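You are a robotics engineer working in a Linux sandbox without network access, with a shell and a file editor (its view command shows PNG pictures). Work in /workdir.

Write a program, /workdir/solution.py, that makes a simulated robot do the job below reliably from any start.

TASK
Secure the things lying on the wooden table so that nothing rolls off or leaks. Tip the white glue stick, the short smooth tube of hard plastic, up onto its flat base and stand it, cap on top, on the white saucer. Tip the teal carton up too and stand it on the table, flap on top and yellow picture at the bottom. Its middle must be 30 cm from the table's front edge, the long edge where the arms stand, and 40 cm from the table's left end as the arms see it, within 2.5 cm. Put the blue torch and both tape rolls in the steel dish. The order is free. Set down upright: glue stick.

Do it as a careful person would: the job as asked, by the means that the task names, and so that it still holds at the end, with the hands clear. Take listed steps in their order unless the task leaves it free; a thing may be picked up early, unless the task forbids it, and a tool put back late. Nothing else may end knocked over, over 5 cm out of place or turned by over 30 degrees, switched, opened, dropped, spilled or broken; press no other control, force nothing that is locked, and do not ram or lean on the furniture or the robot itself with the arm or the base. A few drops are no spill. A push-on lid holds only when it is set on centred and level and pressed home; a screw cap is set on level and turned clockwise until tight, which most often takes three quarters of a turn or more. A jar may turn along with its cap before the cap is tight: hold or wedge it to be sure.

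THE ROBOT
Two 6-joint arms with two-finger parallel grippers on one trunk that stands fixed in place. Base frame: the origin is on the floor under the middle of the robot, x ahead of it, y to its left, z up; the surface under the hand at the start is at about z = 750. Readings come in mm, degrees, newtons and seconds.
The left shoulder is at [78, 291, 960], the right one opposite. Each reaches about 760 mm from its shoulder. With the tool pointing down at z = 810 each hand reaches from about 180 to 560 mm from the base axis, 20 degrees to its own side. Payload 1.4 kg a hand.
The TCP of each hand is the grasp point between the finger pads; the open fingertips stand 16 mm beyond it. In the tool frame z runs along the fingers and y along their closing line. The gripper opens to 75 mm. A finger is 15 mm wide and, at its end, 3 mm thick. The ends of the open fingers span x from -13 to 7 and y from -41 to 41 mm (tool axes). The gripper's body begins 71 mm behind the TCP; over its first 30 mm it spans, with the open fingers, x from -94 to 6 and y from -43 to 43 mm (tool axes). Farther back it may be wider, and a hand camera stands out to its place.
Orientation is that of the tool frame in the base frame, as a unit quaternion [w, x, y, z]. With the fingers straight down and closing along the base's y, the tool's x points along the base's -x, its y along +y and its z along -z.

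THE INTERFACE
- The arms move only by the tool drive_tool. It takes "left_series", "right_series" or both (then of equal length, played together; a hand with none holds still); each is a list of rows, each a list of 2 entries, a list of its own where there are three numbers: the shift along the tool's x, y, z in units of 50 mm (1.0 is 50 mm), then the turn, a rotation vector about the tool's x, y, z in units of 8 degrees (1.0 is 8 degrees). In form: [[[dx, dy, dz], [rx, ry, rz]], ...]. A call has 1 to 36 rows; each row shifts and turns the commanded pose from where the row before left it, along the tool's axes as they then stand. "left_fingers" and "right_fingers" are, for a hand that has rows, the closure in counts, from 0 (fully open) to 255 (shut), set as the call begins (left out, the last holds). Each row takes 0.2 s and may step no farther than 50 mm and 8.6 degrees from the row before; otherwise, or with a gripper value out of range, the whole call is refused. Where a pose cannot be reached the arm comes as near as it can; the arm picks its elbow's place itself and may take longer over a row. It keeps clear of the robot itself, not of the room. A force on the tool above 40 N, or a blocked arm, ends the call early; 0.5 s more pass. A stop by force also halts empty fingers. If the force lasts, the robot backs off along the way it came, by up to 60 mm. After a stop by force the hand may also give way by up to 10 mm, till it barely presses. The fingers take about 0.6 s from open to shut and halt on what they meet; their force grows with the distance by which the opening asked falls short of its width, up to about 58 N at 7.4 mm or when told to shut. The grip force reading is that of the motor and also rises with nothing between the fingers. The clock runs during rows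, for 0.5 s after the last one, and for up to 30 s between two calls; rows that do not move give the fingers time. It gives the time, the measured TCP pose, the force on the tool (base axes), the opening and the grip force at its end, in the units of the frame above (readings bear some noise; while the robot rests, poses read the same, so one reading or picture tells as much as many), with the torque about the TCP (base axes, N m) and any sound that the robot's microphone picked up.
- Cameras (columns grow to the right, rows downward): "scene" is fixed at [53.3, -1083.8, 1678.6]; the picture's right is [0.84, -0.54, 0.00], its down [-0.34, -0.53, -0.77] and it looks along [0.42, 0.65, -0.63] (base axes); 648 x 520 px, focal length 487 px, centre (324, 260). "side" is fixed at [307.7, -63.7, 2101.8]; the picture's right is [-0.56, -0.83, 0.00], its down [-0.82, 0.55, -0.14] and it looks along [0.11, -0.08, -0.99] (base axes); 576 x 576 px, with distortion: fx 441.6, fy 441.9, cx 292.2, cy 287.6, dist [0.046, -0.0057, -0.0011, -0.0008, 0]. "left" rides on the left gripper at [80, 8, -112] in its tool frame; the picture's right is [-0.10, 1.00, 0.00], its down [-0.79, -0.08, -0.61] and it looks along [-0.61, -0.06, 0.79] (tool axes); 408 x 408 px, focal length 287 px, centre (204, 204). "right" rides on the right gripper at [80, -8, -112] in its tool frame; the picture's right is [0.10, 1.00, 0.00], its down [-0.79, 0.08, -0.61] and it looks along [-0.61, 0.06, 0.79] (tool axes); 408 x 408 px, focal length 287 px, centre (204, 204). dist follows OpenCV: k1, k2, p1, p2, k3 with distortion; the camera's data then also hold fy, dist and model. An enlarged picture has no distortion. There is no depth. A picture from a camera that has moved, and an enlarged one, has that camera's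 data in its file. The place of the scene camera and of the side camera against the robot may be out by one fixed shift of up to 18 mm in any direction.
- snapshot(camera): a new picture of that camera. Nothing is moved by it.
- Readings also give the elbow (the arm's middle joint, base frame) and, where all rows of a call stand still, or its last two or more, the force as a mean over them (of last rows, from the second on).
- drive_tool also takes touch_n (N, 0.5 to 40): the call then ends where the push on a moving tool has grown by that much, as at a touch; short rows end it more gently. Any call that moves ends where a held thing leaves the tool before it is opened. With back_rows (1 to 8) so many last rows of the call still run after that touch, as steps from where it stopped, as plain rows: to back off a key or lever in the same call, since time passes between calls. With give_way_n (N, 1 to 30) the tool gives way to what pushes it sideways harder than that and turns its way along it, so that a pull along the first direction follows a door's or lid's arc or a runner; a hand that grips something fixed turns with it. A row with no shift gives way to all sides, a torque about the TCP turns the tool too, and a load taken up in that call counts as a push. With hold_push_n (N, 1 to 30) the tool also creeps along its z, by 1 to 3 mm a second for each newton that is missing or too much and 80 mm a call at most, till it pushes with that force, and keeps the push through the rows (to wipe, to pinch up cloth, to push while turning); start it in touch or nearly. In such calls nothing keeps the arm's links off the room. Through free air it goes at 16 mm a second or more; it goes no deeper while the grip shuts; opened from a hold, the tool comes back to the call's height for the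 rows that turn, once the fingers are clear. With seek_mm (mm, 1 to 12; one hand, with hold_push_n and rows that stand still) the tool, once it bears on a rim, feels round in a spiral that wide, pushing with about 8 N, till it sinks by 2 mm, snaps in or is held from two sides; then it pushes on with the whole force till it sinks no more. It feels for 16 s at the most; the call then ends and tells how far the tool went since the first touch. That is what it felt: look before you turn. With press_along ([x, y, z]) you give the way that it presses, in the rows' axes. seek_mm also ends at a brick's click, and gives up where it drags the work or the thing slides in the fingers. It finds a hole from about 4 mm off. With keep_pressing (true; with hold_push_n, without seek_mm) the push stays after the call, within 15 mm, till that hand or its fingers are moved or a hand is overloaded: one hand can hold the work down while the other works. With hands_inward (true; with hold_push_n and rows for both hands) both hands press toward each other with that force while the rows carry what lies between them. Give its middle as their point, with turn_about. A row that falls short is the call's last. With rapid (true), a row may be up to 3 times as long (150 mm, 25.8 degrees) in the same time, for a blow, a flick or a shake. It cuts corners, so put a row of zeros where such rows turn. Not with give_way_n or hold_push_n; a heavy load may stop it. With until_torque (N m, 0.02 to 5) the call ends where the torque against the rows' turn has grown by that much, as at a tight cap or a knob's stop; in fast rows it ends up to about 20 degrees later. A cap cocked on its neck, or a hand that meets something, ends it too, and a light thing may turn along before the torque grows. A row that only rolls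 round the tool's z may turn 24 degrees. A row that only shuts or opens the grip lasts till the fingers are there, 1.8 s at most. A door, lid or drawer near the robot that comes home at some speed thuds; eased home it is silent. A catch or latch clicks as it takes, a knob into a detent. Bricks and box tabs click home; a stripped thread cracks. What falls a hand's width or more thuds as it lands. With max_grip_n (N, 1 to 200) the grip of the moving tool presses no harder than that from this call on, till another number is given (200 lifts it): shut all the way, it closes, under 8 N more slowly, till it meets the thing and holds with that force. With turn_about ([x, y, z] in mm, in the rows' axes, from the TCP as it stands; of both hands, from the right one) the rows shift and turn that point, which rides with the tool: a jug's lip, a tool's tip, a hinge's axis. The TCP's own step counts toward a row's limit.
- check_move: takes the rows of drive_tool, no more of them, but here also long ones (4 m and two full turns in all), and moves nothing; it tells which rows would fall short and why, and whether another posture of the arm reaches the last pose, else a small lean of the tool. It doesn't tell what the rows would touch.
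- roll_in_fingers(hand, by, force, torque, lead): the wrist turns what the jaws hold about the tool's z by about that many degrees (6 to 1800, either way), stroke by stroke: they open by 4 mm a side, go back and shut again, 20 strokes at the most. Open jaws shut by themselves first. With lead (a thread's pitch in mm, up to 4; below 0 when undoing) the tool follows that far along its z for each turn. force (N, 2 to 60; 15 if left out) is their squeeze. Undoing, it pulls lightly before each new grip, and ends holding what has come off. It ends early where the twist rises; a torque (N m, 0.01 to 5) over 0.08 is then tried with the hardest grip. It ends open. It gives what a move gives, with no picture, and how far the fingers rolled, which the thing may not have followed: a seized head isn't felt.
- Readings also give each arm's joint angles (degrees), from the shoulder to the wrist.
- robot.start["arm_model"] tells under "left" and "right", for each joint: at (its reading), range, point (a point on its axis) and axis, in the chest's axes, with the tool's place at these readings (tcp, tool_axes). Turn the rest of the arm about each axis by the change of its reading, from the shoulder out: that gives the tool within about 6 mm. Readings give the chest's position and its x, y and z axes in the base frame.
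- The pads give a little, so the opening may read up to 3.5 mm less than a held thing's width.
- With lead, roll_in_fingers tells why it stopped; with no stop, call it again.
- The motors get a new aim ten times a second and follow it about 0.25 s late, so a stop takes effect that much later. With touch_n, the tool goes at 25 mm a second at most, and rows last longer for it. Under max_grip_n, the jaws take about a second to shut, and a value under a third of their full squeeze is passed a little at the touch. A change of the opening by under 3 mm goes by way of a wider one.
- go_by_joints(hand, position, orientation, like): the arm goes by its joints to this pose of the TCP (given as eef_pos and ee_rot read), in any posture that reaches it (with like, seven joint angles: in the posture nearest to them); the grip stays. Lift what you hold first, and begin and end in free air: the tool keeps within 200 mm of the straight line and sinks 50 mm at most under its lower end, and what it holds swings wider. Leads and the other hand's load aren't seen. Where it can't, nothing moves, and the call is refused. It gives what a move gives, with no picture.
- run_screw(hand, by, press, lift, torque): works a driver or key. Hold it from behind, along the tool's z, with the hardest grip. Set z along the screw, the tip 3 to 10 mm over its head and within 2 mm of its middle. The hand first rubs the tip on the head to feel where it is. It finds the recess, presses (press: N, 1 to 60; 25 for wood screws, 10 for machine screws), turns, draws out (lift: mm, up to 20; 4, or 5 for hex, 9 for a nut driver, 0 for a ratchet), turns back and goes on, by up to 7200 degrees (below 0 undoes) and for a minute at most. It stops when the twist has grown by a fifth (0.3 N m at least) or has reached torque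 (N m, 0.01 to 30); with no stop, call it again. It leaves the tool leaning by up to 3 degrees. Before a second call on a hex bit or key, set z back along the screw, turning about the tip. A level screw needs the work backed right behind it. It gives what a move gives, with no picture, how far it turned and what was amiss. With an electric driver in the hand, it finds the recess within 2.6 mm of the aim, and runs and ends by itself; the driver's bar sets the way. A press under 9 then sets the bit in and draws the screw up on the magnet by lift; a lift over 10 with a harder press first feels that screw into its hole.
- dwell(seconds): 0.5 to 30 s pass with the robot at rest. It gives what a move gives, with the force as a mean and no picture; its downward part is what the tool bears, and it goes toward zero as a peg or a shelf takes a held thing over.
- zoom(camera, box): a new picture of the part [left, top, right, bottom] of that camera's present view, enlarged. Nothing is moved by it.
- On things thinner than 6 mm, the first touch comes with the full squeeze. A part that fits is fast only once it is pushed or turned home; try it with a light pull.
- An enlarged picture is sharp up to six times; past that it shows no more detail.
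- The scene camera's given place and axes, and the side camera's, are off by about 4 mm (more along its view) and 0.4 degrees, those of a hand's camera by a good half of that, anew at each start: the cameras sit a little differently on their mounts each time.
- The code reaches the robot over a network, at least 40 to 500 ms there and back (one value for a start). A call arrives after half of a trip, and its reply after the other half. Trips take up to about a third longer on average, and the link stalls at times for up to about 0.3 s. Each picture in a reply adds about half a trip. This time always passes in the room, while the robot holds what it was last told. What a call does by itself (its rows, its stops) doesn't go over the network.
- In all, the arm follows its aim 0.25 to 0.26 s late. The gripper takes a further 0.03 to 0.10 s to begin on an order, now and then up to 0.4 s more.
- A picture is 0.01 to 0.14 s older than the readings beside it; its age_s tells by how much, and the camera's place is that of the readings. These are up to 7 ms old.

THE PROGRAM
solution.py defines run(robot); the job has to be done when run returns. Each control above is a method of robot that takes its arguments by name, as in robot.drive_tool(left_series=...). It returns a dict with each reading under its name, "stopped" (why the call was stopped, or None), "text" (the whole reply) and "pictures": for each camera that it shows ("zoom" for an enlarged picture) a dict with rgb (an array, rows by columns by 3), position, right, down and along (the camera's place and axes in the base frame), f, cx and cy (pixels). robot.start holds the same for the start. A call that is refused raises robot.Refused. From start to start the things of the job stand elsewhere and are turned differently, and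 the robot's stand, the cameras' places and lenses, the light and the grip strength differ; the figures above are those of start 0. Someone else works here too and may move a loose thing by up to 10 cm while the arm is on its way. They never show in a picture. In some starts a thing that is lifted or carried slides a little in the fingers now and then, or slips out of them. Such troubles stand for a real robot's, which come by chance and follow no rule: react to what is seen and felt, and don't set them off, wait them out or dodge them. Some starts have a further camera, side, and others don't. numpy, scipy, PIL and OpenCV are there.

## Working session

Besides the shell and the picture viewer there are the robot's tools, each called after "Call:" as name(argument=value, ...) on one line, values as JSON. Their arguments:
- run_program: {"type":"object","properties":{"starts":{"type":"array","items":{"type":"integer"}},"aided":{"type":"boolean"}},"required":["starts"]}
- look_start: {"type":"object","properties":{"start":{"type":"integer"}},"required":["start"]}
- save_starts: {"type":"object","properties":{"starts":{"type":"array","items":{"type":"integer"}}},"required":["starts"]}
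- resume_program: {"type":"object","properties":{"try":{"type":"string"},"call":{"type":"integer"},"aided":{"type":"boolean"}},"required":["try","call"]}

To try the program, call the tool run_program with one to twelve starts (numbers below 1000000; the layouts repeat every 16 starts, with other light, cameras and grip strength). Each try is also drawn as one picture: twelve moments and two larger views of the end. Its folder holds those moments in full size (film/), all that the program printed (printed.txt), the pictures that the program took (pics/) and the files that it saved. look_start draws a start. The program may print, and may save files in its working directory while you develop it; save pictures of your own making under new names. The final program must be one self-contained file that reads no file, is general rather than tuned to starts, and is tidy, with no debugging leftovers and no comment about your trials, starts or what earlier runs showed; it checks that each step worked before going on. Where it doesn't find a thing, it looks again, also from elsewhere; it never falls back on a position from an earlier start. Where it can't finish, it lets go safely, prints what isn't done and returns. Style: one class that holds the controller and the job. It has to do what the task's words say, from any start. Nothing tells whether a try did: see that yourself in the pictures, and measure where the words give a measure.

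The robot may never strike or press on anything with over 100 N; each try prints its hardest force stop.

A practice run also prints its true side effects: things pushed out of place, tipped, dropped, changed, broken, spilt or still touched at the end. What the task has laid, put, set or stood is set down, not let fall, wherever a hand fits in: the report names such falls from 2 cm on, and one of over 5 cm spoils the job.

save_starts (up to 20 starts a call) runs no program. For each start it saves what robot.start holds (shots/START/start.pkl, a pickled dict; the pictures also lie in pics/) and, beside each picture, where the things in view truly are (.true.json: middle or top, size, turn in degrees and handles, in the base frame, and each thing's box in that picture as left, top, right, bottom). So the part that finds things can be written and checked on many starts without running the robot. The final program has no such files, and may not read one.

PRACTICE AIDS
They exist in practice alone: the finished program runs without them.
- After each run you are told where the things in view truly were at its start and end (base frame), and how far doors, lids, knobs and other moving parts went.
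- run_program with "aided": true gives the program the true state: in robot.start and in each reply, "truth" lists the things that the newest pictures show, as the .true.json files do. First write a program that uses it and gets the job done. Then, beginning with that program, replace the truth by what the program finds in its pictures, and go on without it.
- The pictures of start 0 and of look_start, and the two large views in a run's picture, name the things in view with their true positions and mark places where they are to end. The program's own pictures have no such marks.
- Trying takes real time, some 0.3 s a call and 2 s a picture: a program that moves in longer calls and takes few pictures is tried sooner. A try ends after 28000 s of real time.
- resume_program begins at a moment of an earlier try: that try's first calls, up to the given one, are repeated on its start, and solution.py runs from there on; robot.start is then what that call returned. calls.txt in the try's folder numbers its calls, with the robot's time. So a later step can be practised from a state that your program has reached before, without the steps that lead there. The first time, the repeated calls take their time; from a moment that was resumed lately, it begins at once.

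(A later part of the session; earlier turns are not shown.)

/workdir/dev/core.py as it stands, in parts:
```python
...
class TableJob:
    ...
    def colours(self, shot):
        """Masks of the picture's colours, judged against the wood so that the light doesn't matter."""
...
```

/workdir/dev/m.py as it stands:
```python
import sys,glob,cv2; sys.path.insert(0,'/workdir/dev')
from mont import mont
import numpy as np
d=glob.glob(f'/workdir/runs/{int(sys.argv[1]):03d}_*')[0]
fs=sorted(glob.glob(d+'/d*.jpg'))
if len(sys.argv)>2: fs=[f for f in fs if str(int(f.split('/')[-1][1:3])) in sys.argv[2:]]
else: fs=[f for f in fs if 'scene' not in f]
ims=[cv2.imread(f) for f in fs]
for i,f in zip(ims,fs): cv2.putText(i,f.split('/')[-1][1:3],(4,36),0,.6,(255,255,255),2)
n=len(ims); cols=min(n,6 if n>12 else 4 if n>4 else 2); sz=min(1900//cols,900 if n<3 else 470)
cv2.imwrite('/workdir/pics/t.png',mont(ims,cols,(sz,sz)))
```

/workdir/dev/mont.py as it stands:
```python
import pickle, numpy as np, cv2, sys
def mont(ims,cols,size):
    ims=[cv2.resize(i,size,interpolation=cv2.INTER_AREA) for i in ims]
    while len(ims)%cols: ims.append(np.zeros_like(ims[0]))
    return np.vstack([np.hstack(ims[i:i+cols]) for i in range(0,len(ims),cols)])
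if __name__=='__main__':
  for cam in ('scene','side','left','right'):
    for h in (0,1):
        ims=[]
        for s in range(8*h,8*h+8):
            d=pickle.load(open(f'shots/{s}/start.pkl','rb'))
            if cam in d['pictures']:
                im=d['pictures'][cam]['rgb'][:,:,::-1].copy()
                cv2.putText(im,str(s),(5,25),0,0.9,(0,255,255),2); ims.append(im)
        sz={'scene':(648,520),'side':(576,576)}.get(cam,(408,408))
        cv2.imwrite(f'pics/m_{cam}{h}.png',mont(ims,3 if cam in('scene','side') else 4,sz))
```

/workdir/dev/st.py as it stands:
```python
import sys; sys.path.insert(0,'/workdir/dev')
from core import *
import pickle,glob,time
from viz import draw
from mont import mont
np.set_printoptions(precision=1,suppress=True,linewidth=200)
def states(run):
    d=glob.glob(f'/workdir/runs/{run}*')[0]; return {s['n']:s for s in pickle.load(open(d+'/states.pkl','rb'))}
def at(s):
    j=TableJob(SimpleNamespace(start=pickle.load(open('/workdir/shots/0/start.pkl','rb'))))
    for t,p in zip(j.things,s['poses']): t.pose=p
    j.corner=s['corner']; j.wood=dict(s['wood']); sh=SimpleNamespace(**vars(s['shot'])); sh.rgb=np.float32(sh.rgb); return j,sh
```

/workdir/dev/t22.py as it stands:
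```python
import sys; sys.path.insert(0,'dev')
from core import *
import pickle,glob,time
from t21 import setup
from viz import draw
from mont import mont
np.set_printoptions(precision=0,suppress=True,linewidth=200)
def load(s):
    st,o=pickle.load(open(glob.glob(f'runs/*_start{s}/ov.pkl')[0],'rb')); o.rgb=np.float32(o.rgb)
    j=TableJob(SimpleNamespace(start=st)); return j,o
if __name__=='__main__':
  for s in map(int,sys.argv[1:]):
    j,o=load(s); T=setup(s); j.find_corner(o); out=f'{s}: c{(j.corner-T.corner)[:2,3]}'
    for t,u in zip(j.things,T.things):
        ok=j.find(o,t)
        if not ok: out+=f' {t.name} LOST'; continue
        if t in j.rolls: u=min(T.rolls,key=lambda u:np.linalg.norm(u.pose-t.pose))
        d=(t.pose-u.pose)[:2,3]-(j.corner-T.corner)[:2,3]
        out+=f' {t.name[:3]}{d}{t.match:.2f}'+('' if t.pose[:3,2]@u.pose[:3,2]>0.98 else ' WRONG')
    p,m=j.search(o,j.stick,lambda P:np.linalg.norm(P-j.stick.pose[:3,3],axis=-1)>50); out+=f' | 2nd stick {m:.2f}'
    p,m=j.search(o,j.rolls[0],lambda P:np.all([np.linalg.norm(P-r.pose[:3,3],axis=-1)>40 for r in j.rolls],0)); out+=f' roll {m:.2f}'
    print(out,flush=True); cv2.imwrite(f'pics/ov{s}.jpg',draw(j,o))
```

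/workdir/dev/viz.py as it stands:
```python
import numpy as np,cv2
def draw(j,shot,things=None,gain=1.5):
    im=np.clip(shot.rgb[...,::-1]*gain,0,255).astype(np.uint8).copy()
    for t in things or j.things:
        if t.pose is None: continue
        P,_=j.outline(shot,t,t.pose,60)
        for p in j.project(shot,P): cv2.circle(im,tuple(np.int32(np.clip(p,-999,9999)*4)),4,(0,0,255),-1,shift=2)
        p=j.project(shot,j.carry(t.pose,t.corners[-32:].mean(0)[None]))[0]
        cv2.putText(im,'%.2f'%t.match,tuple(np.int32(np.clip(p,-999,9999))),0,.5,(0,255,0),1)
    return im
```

```bash
cd /workdir; python3 dev/m.py 8; echo ok
```

```text
ok
```

View /workdir/pics/t.png

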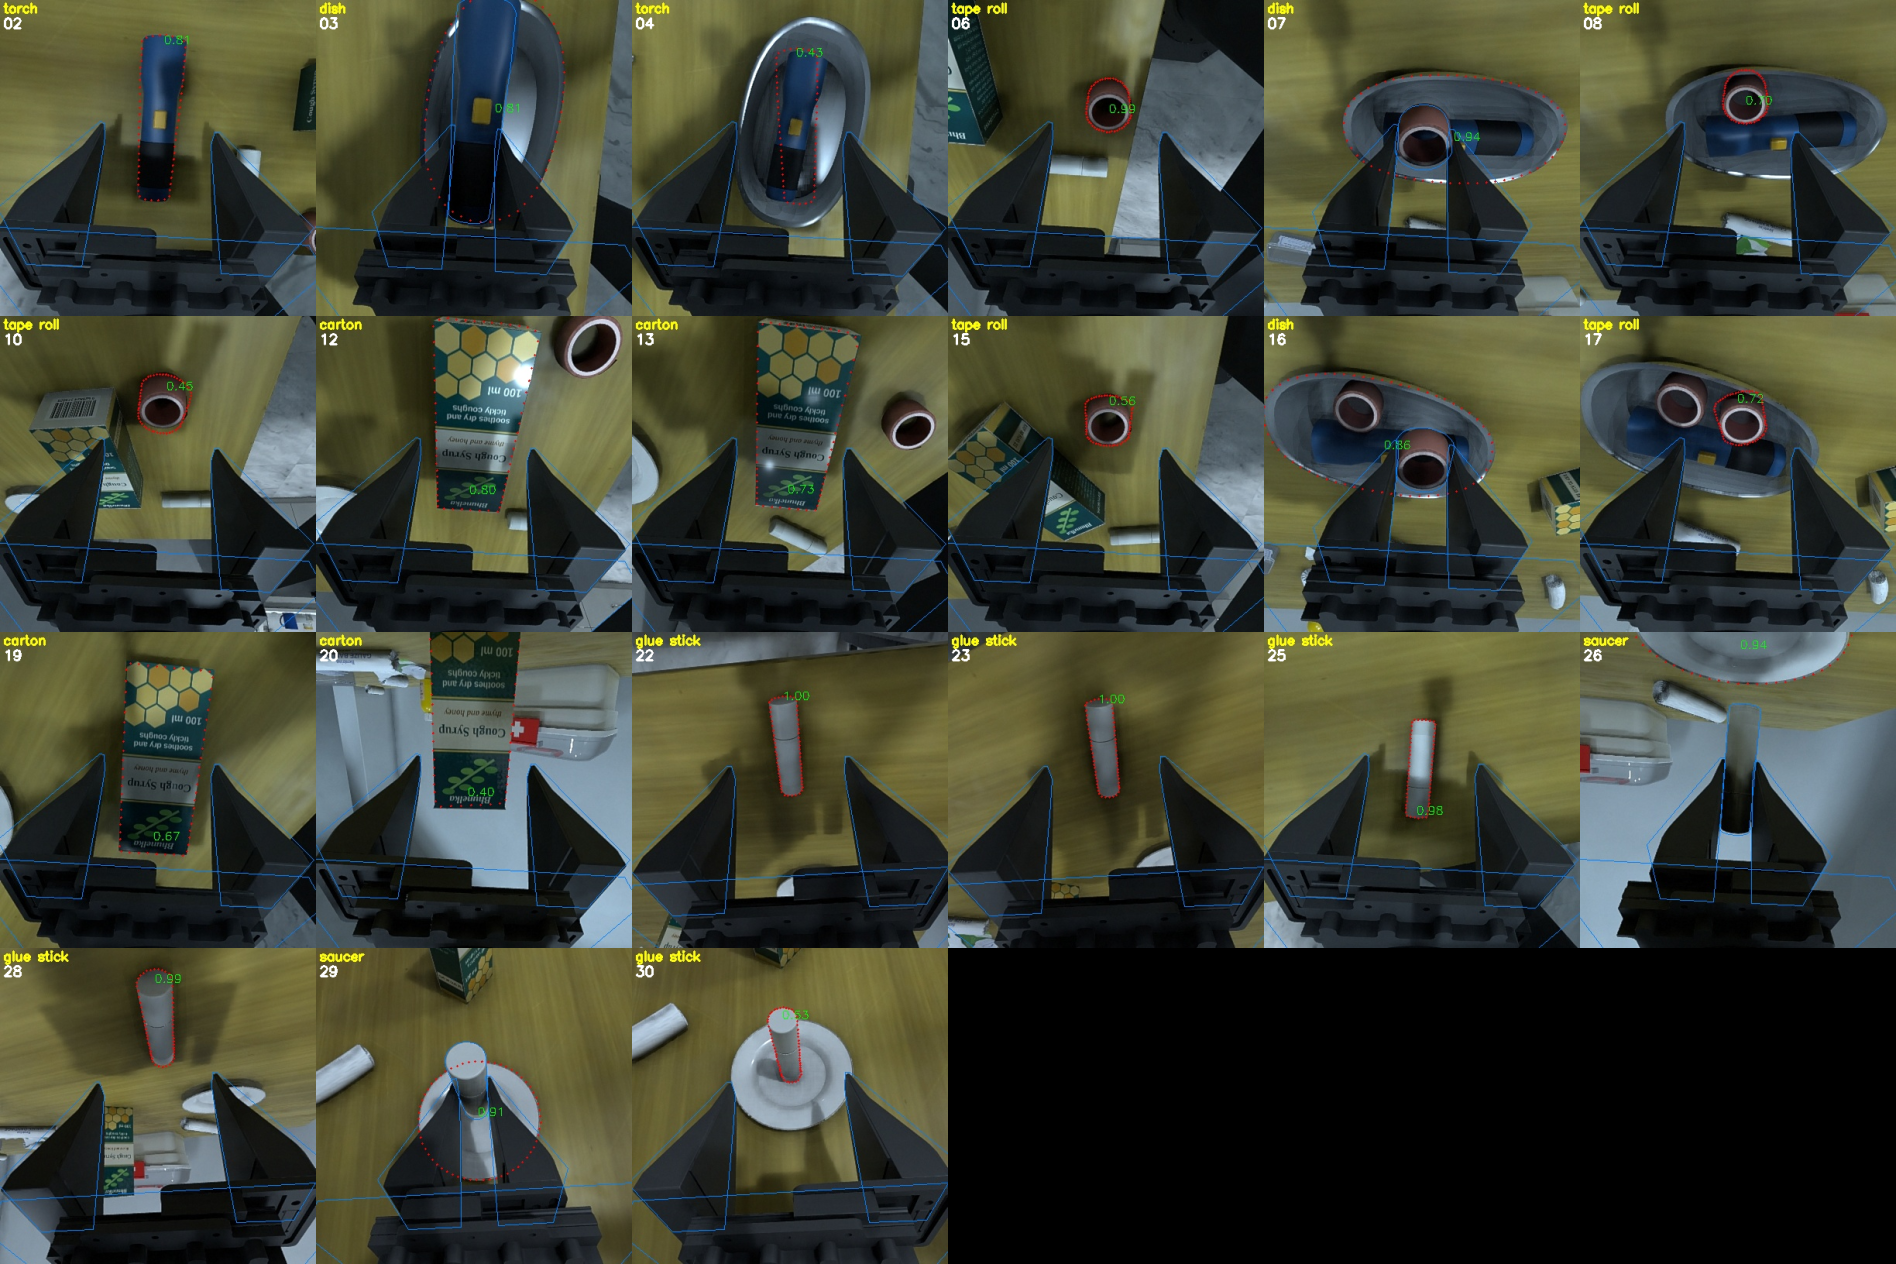

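```bash
cd /workdir; python3 - <<'E'
import pickle,collections
L=pickle.load(open('runs/008_start5/log.pkl','rb'))
c=collections.Counter(); t=collections.Counter(); last=0
for n,k,r in L:
    if isinstance(r,str): continue
    c[n,len(r.get('pictures',{}))]+=1
    if 'clock' in r: t[n]+=r['clock']-last; last=r['clock']
print(c,t)
print(L[262][1].keys(), L[262][2]['stopped'], L[262][2]['text'][-900:])
print(L[50][2].keys())
E
ls -la --time-style=full-iso runs/008_start5 | head -12; ls runs/008_start5/pics | wc -l; head -5 runs/008_start5/calls.txt; du -sh runs shots
```

```text
Counter({('drive_tool', 0): 231, ('zoom', 1): 73, ('go_by_joints', 0): 11, ('start', 4): 1}) Counter({'drive_tool': 699.0, 'go_by_joints': 12.200000000000022, 'start': 0.0})
dict_keys(['right_series']) None clock: 602.8
left_eef_pos: [22.3, 506.6, 1189.4]
left_ee_rot: [-0.247, 0.708, -0.592, -0.296]
left_ft_force: [-0.9, -0.3, 0.1]
left_torque: [0.06, -0.02, 0.02]
left_width: 74.4
left_grip_force: 0.0
left_joint angles: [-100.4, -25.5, 0.0, 79.9, 80.4, 89.9, -0.2]
left_elbow: [76.8, 208.3, 1197.8]
right_eef_pos: [530.0, 152.1, 862.6]
right_ee_rot: [0.51, -0.001, 0.86, 0.025]
right_ft_force: [-0.3, 0.1, -2.5]
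right_torque: [0.03, -0.03, 0.01]
right_width: 20.2
right_grip_force: 15.9
right_joint angles: [52.1, 64.1, 0.0, 50.5, 15.2, 131.7, 31.6]
right_elbow: [216.9, -96.2, 1075.8]
right joints allow a turn about the tool's z of: [80.0, -150.0]
chest position: [-0.2, -0.1, 960.0]
chest axes: [[1.0, 0.0, 0.0], [0.0, 1.0, 0.0], [0.0, 0.0, 1.0]]
dict_keys(['stopped', 'text', '1.00 times; it has an f, cx and cy of its own', 'pictures'])
total 99684
drwxr-xr-x  4 agent agent     4096 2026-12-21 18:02:28.615804428 +0000 .
drwxr-xr-x 19 agent agent     4096 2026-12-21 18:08:35.335817067 +0000 ..
-rw-r--r--  1 agent agent     6687 1970-01-01 00:00:00.000000000 +0000 calls.txt
-rw-r--r--  1 agent agent   204414 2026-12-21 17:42:41.219763505 +0000 d01_scene.jpg
-rw-r--r--  1 agent agent    48239 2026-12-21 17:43:19.990037957 +0000 d02_right.jpg
-rw-r--r--  1 agent agent    49769 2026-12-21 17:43:54.228043657 +0000 d03_right.jpg
-rw-r--r--  1 agent agent    53276 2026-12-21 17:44:34.326869140 +0000 d04_right.jpg
-rw-r--r--  1 agent agent   204629 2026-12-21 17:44:58.667768242 +0000 d05_scene.jpg
-rw-r--r--  1 agent agent    53646 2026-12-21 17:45:23.370692761 +0000 d06_right.jpg
-rw-r--r--  1 agent agent    51360 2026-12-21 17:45:58.438616454 +0000 d07_right.jpg
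-rw-r--r--  1 agent agent    51336 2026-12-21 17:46:36.177328065 +0000 d08_right.jpg
154
1 1.5 s go_by_joints
2 6.5 s drive_tool
3 8.1 s go_by_joints
4 13.1 s drive_tool
5 13.3 s zoom
428M	runs
229M	shots
```

```bash
cd /workdir/dev; cat src/*.py > core.py; python3 - <<'E'
from st import *
L=pickle.load(open('/workdir/runs/008_start5/log.pkl','rb'))
for i,(n,k,r) in enumerate(L):
    if not isinstance(r,str) and r.get('stopped'): print(i,r['stopped'],r['right_ft_force'],L[i-2][2].get('right_ft_force'))
S=states('008'); ims=[]
for n in (2,4,8,17):
    j,sh=at(S[n]); m=j.colours(sh)
    im=np.uint8(np.clip(sh.rgb[...,::-1]*2,0,255))
    c=np.zeros_like(im); c[m['grey']>0]=(128,128,128); c[m['dark']>0]=(60,60,60); c[m['blue']>0]=(255,0,0); c[m['teal']>0]=(200,200,0); c[m['pink']>0]=(150,100,255)
    l=np.exp(sh.light); v=cv2.applyColorMap(np.uint8(np.clip(l,0,1)*255),cv2.COLORMAP_JET)
    ims+= [im,c,v]
cv2.imwrite('/workdir/pics/t.png',mont([ims[i] for k in range(3) for i in range(k,12,3)],4,(408,408)))
E
```

```text
261 stopped in row 3 (right hand): the force on the tool changed by as much as was asked; the commanded pose now lies on the row's line, as far along as the tool got [-1.2, -2.2, -0.1] [-2.2, -1.9, 1.1]
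```

View /workdir/pics/t.png

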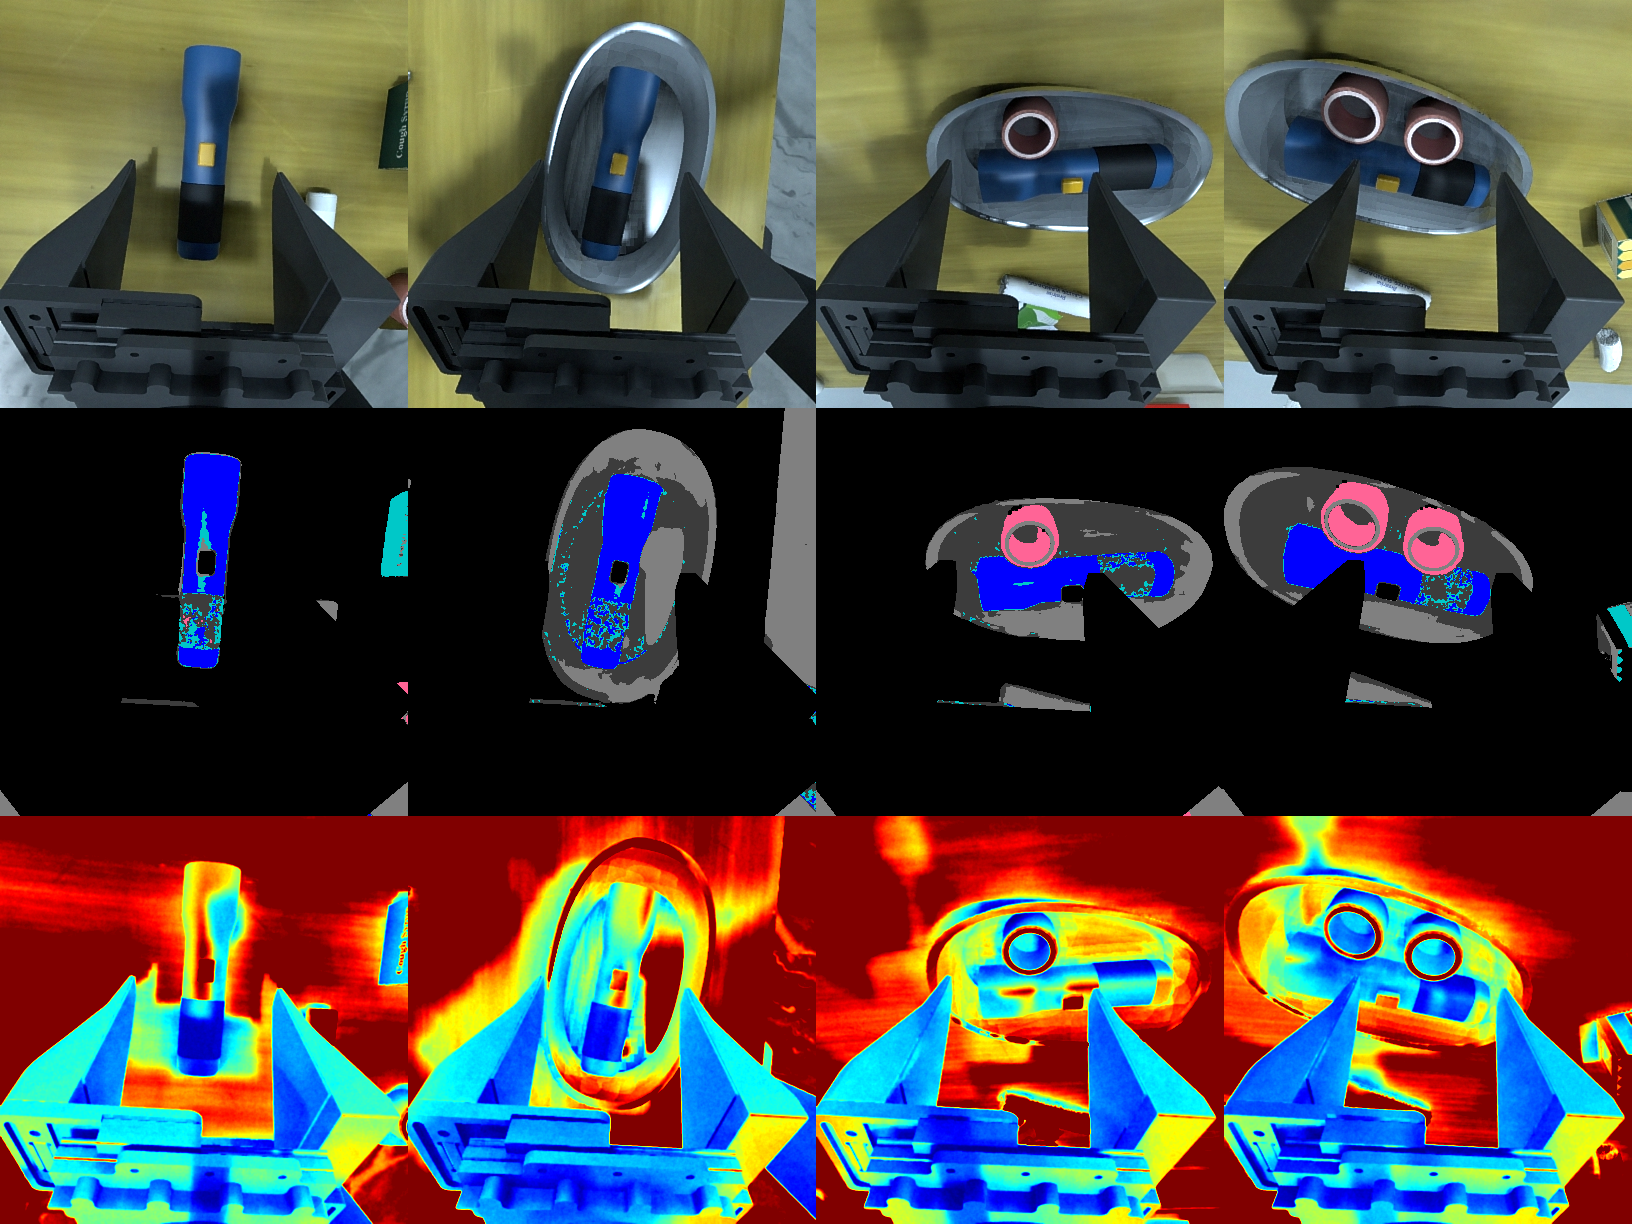

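```bash
cd /workdir; python3 dev/t27.py 2>&1 | cut -c1-150
```

```text
[-148.  -88.    2.  -88.    2. -118.] [173. 118. 175.  88. 178. 118.]
0 0 [   53. -1084.  1679.] [[0, 0, 0, 0, 0], [0, 0, 0, 0, 0]]
1 1 [  466. -1177.  1684.] [[0, 0, 0, 0, 0], [0, 0, 0, 0, 0]]
2 2 [  745. -1200.  1662.] [[0, 0, 0, 0, 0], [0, 0, 0, 0, 0]]
2 30002 [  26. -957. 1812.] [[0, 0, 0, 0, 0], [0, 3, 0, 0, 0]]
3 3 [ 869.  615. 1747.] [[0, 0, 0, 0, 0], [0, 0, 0, 0, 0]]
4 4 [ 811.  455. 1886.] [[0, 0, 0, 0, 0], [0, 0, 0, 0, 0]]
5 5 [ 508.  600. 1749.] [[0, 0, 0, 0, 0], [0, 0, 0, 0, 0]]
6 6 [ 878.  492. 1837.] [[0, 0, 0, 0, 0], [0, 0, 0, 0, 0]]
7 7 [  772. -1038.  1802.] [[0, 0, 0, 0, 0], [0, 0, 0, 0, 0]]
8 8 [ -101. -1037.  1668.] [[0, 0, 0, 0, 0], [11, 8, 3, 1, 18]]
9 9 [ 686. -878. 1890.] [[0, 0, 0, 0, 0], [0, 0, 0, 0, 0]]
10 10 [  98.  624. 2164.] [[0, 1, 0, 0, 0], [0, 0, 0, 0, 0]]
11 11 [ 801.  769. 1560.] [[0, 0, 0, 0, 0], [0, 0, 0, 0, 0]]
12 12 [ 878.  542. 1718.] [[0, 0, 0, 0, 0], [0, 0, 0, 0, 0]]
13 13 [  691. -1087.  1683.] [[0, 0, 0, 0, 0], [0, 0, 0, 0, 0]]
14 14 [ 695. -988. 1796.] [[0, 0, 0, 0, 0], [0, 0, 0, 0, 0]]
15 15 [ 794.  836. 1502.] [[0, 0, 0, 0, 0], [0, 0, 0, 0, 0]]
```

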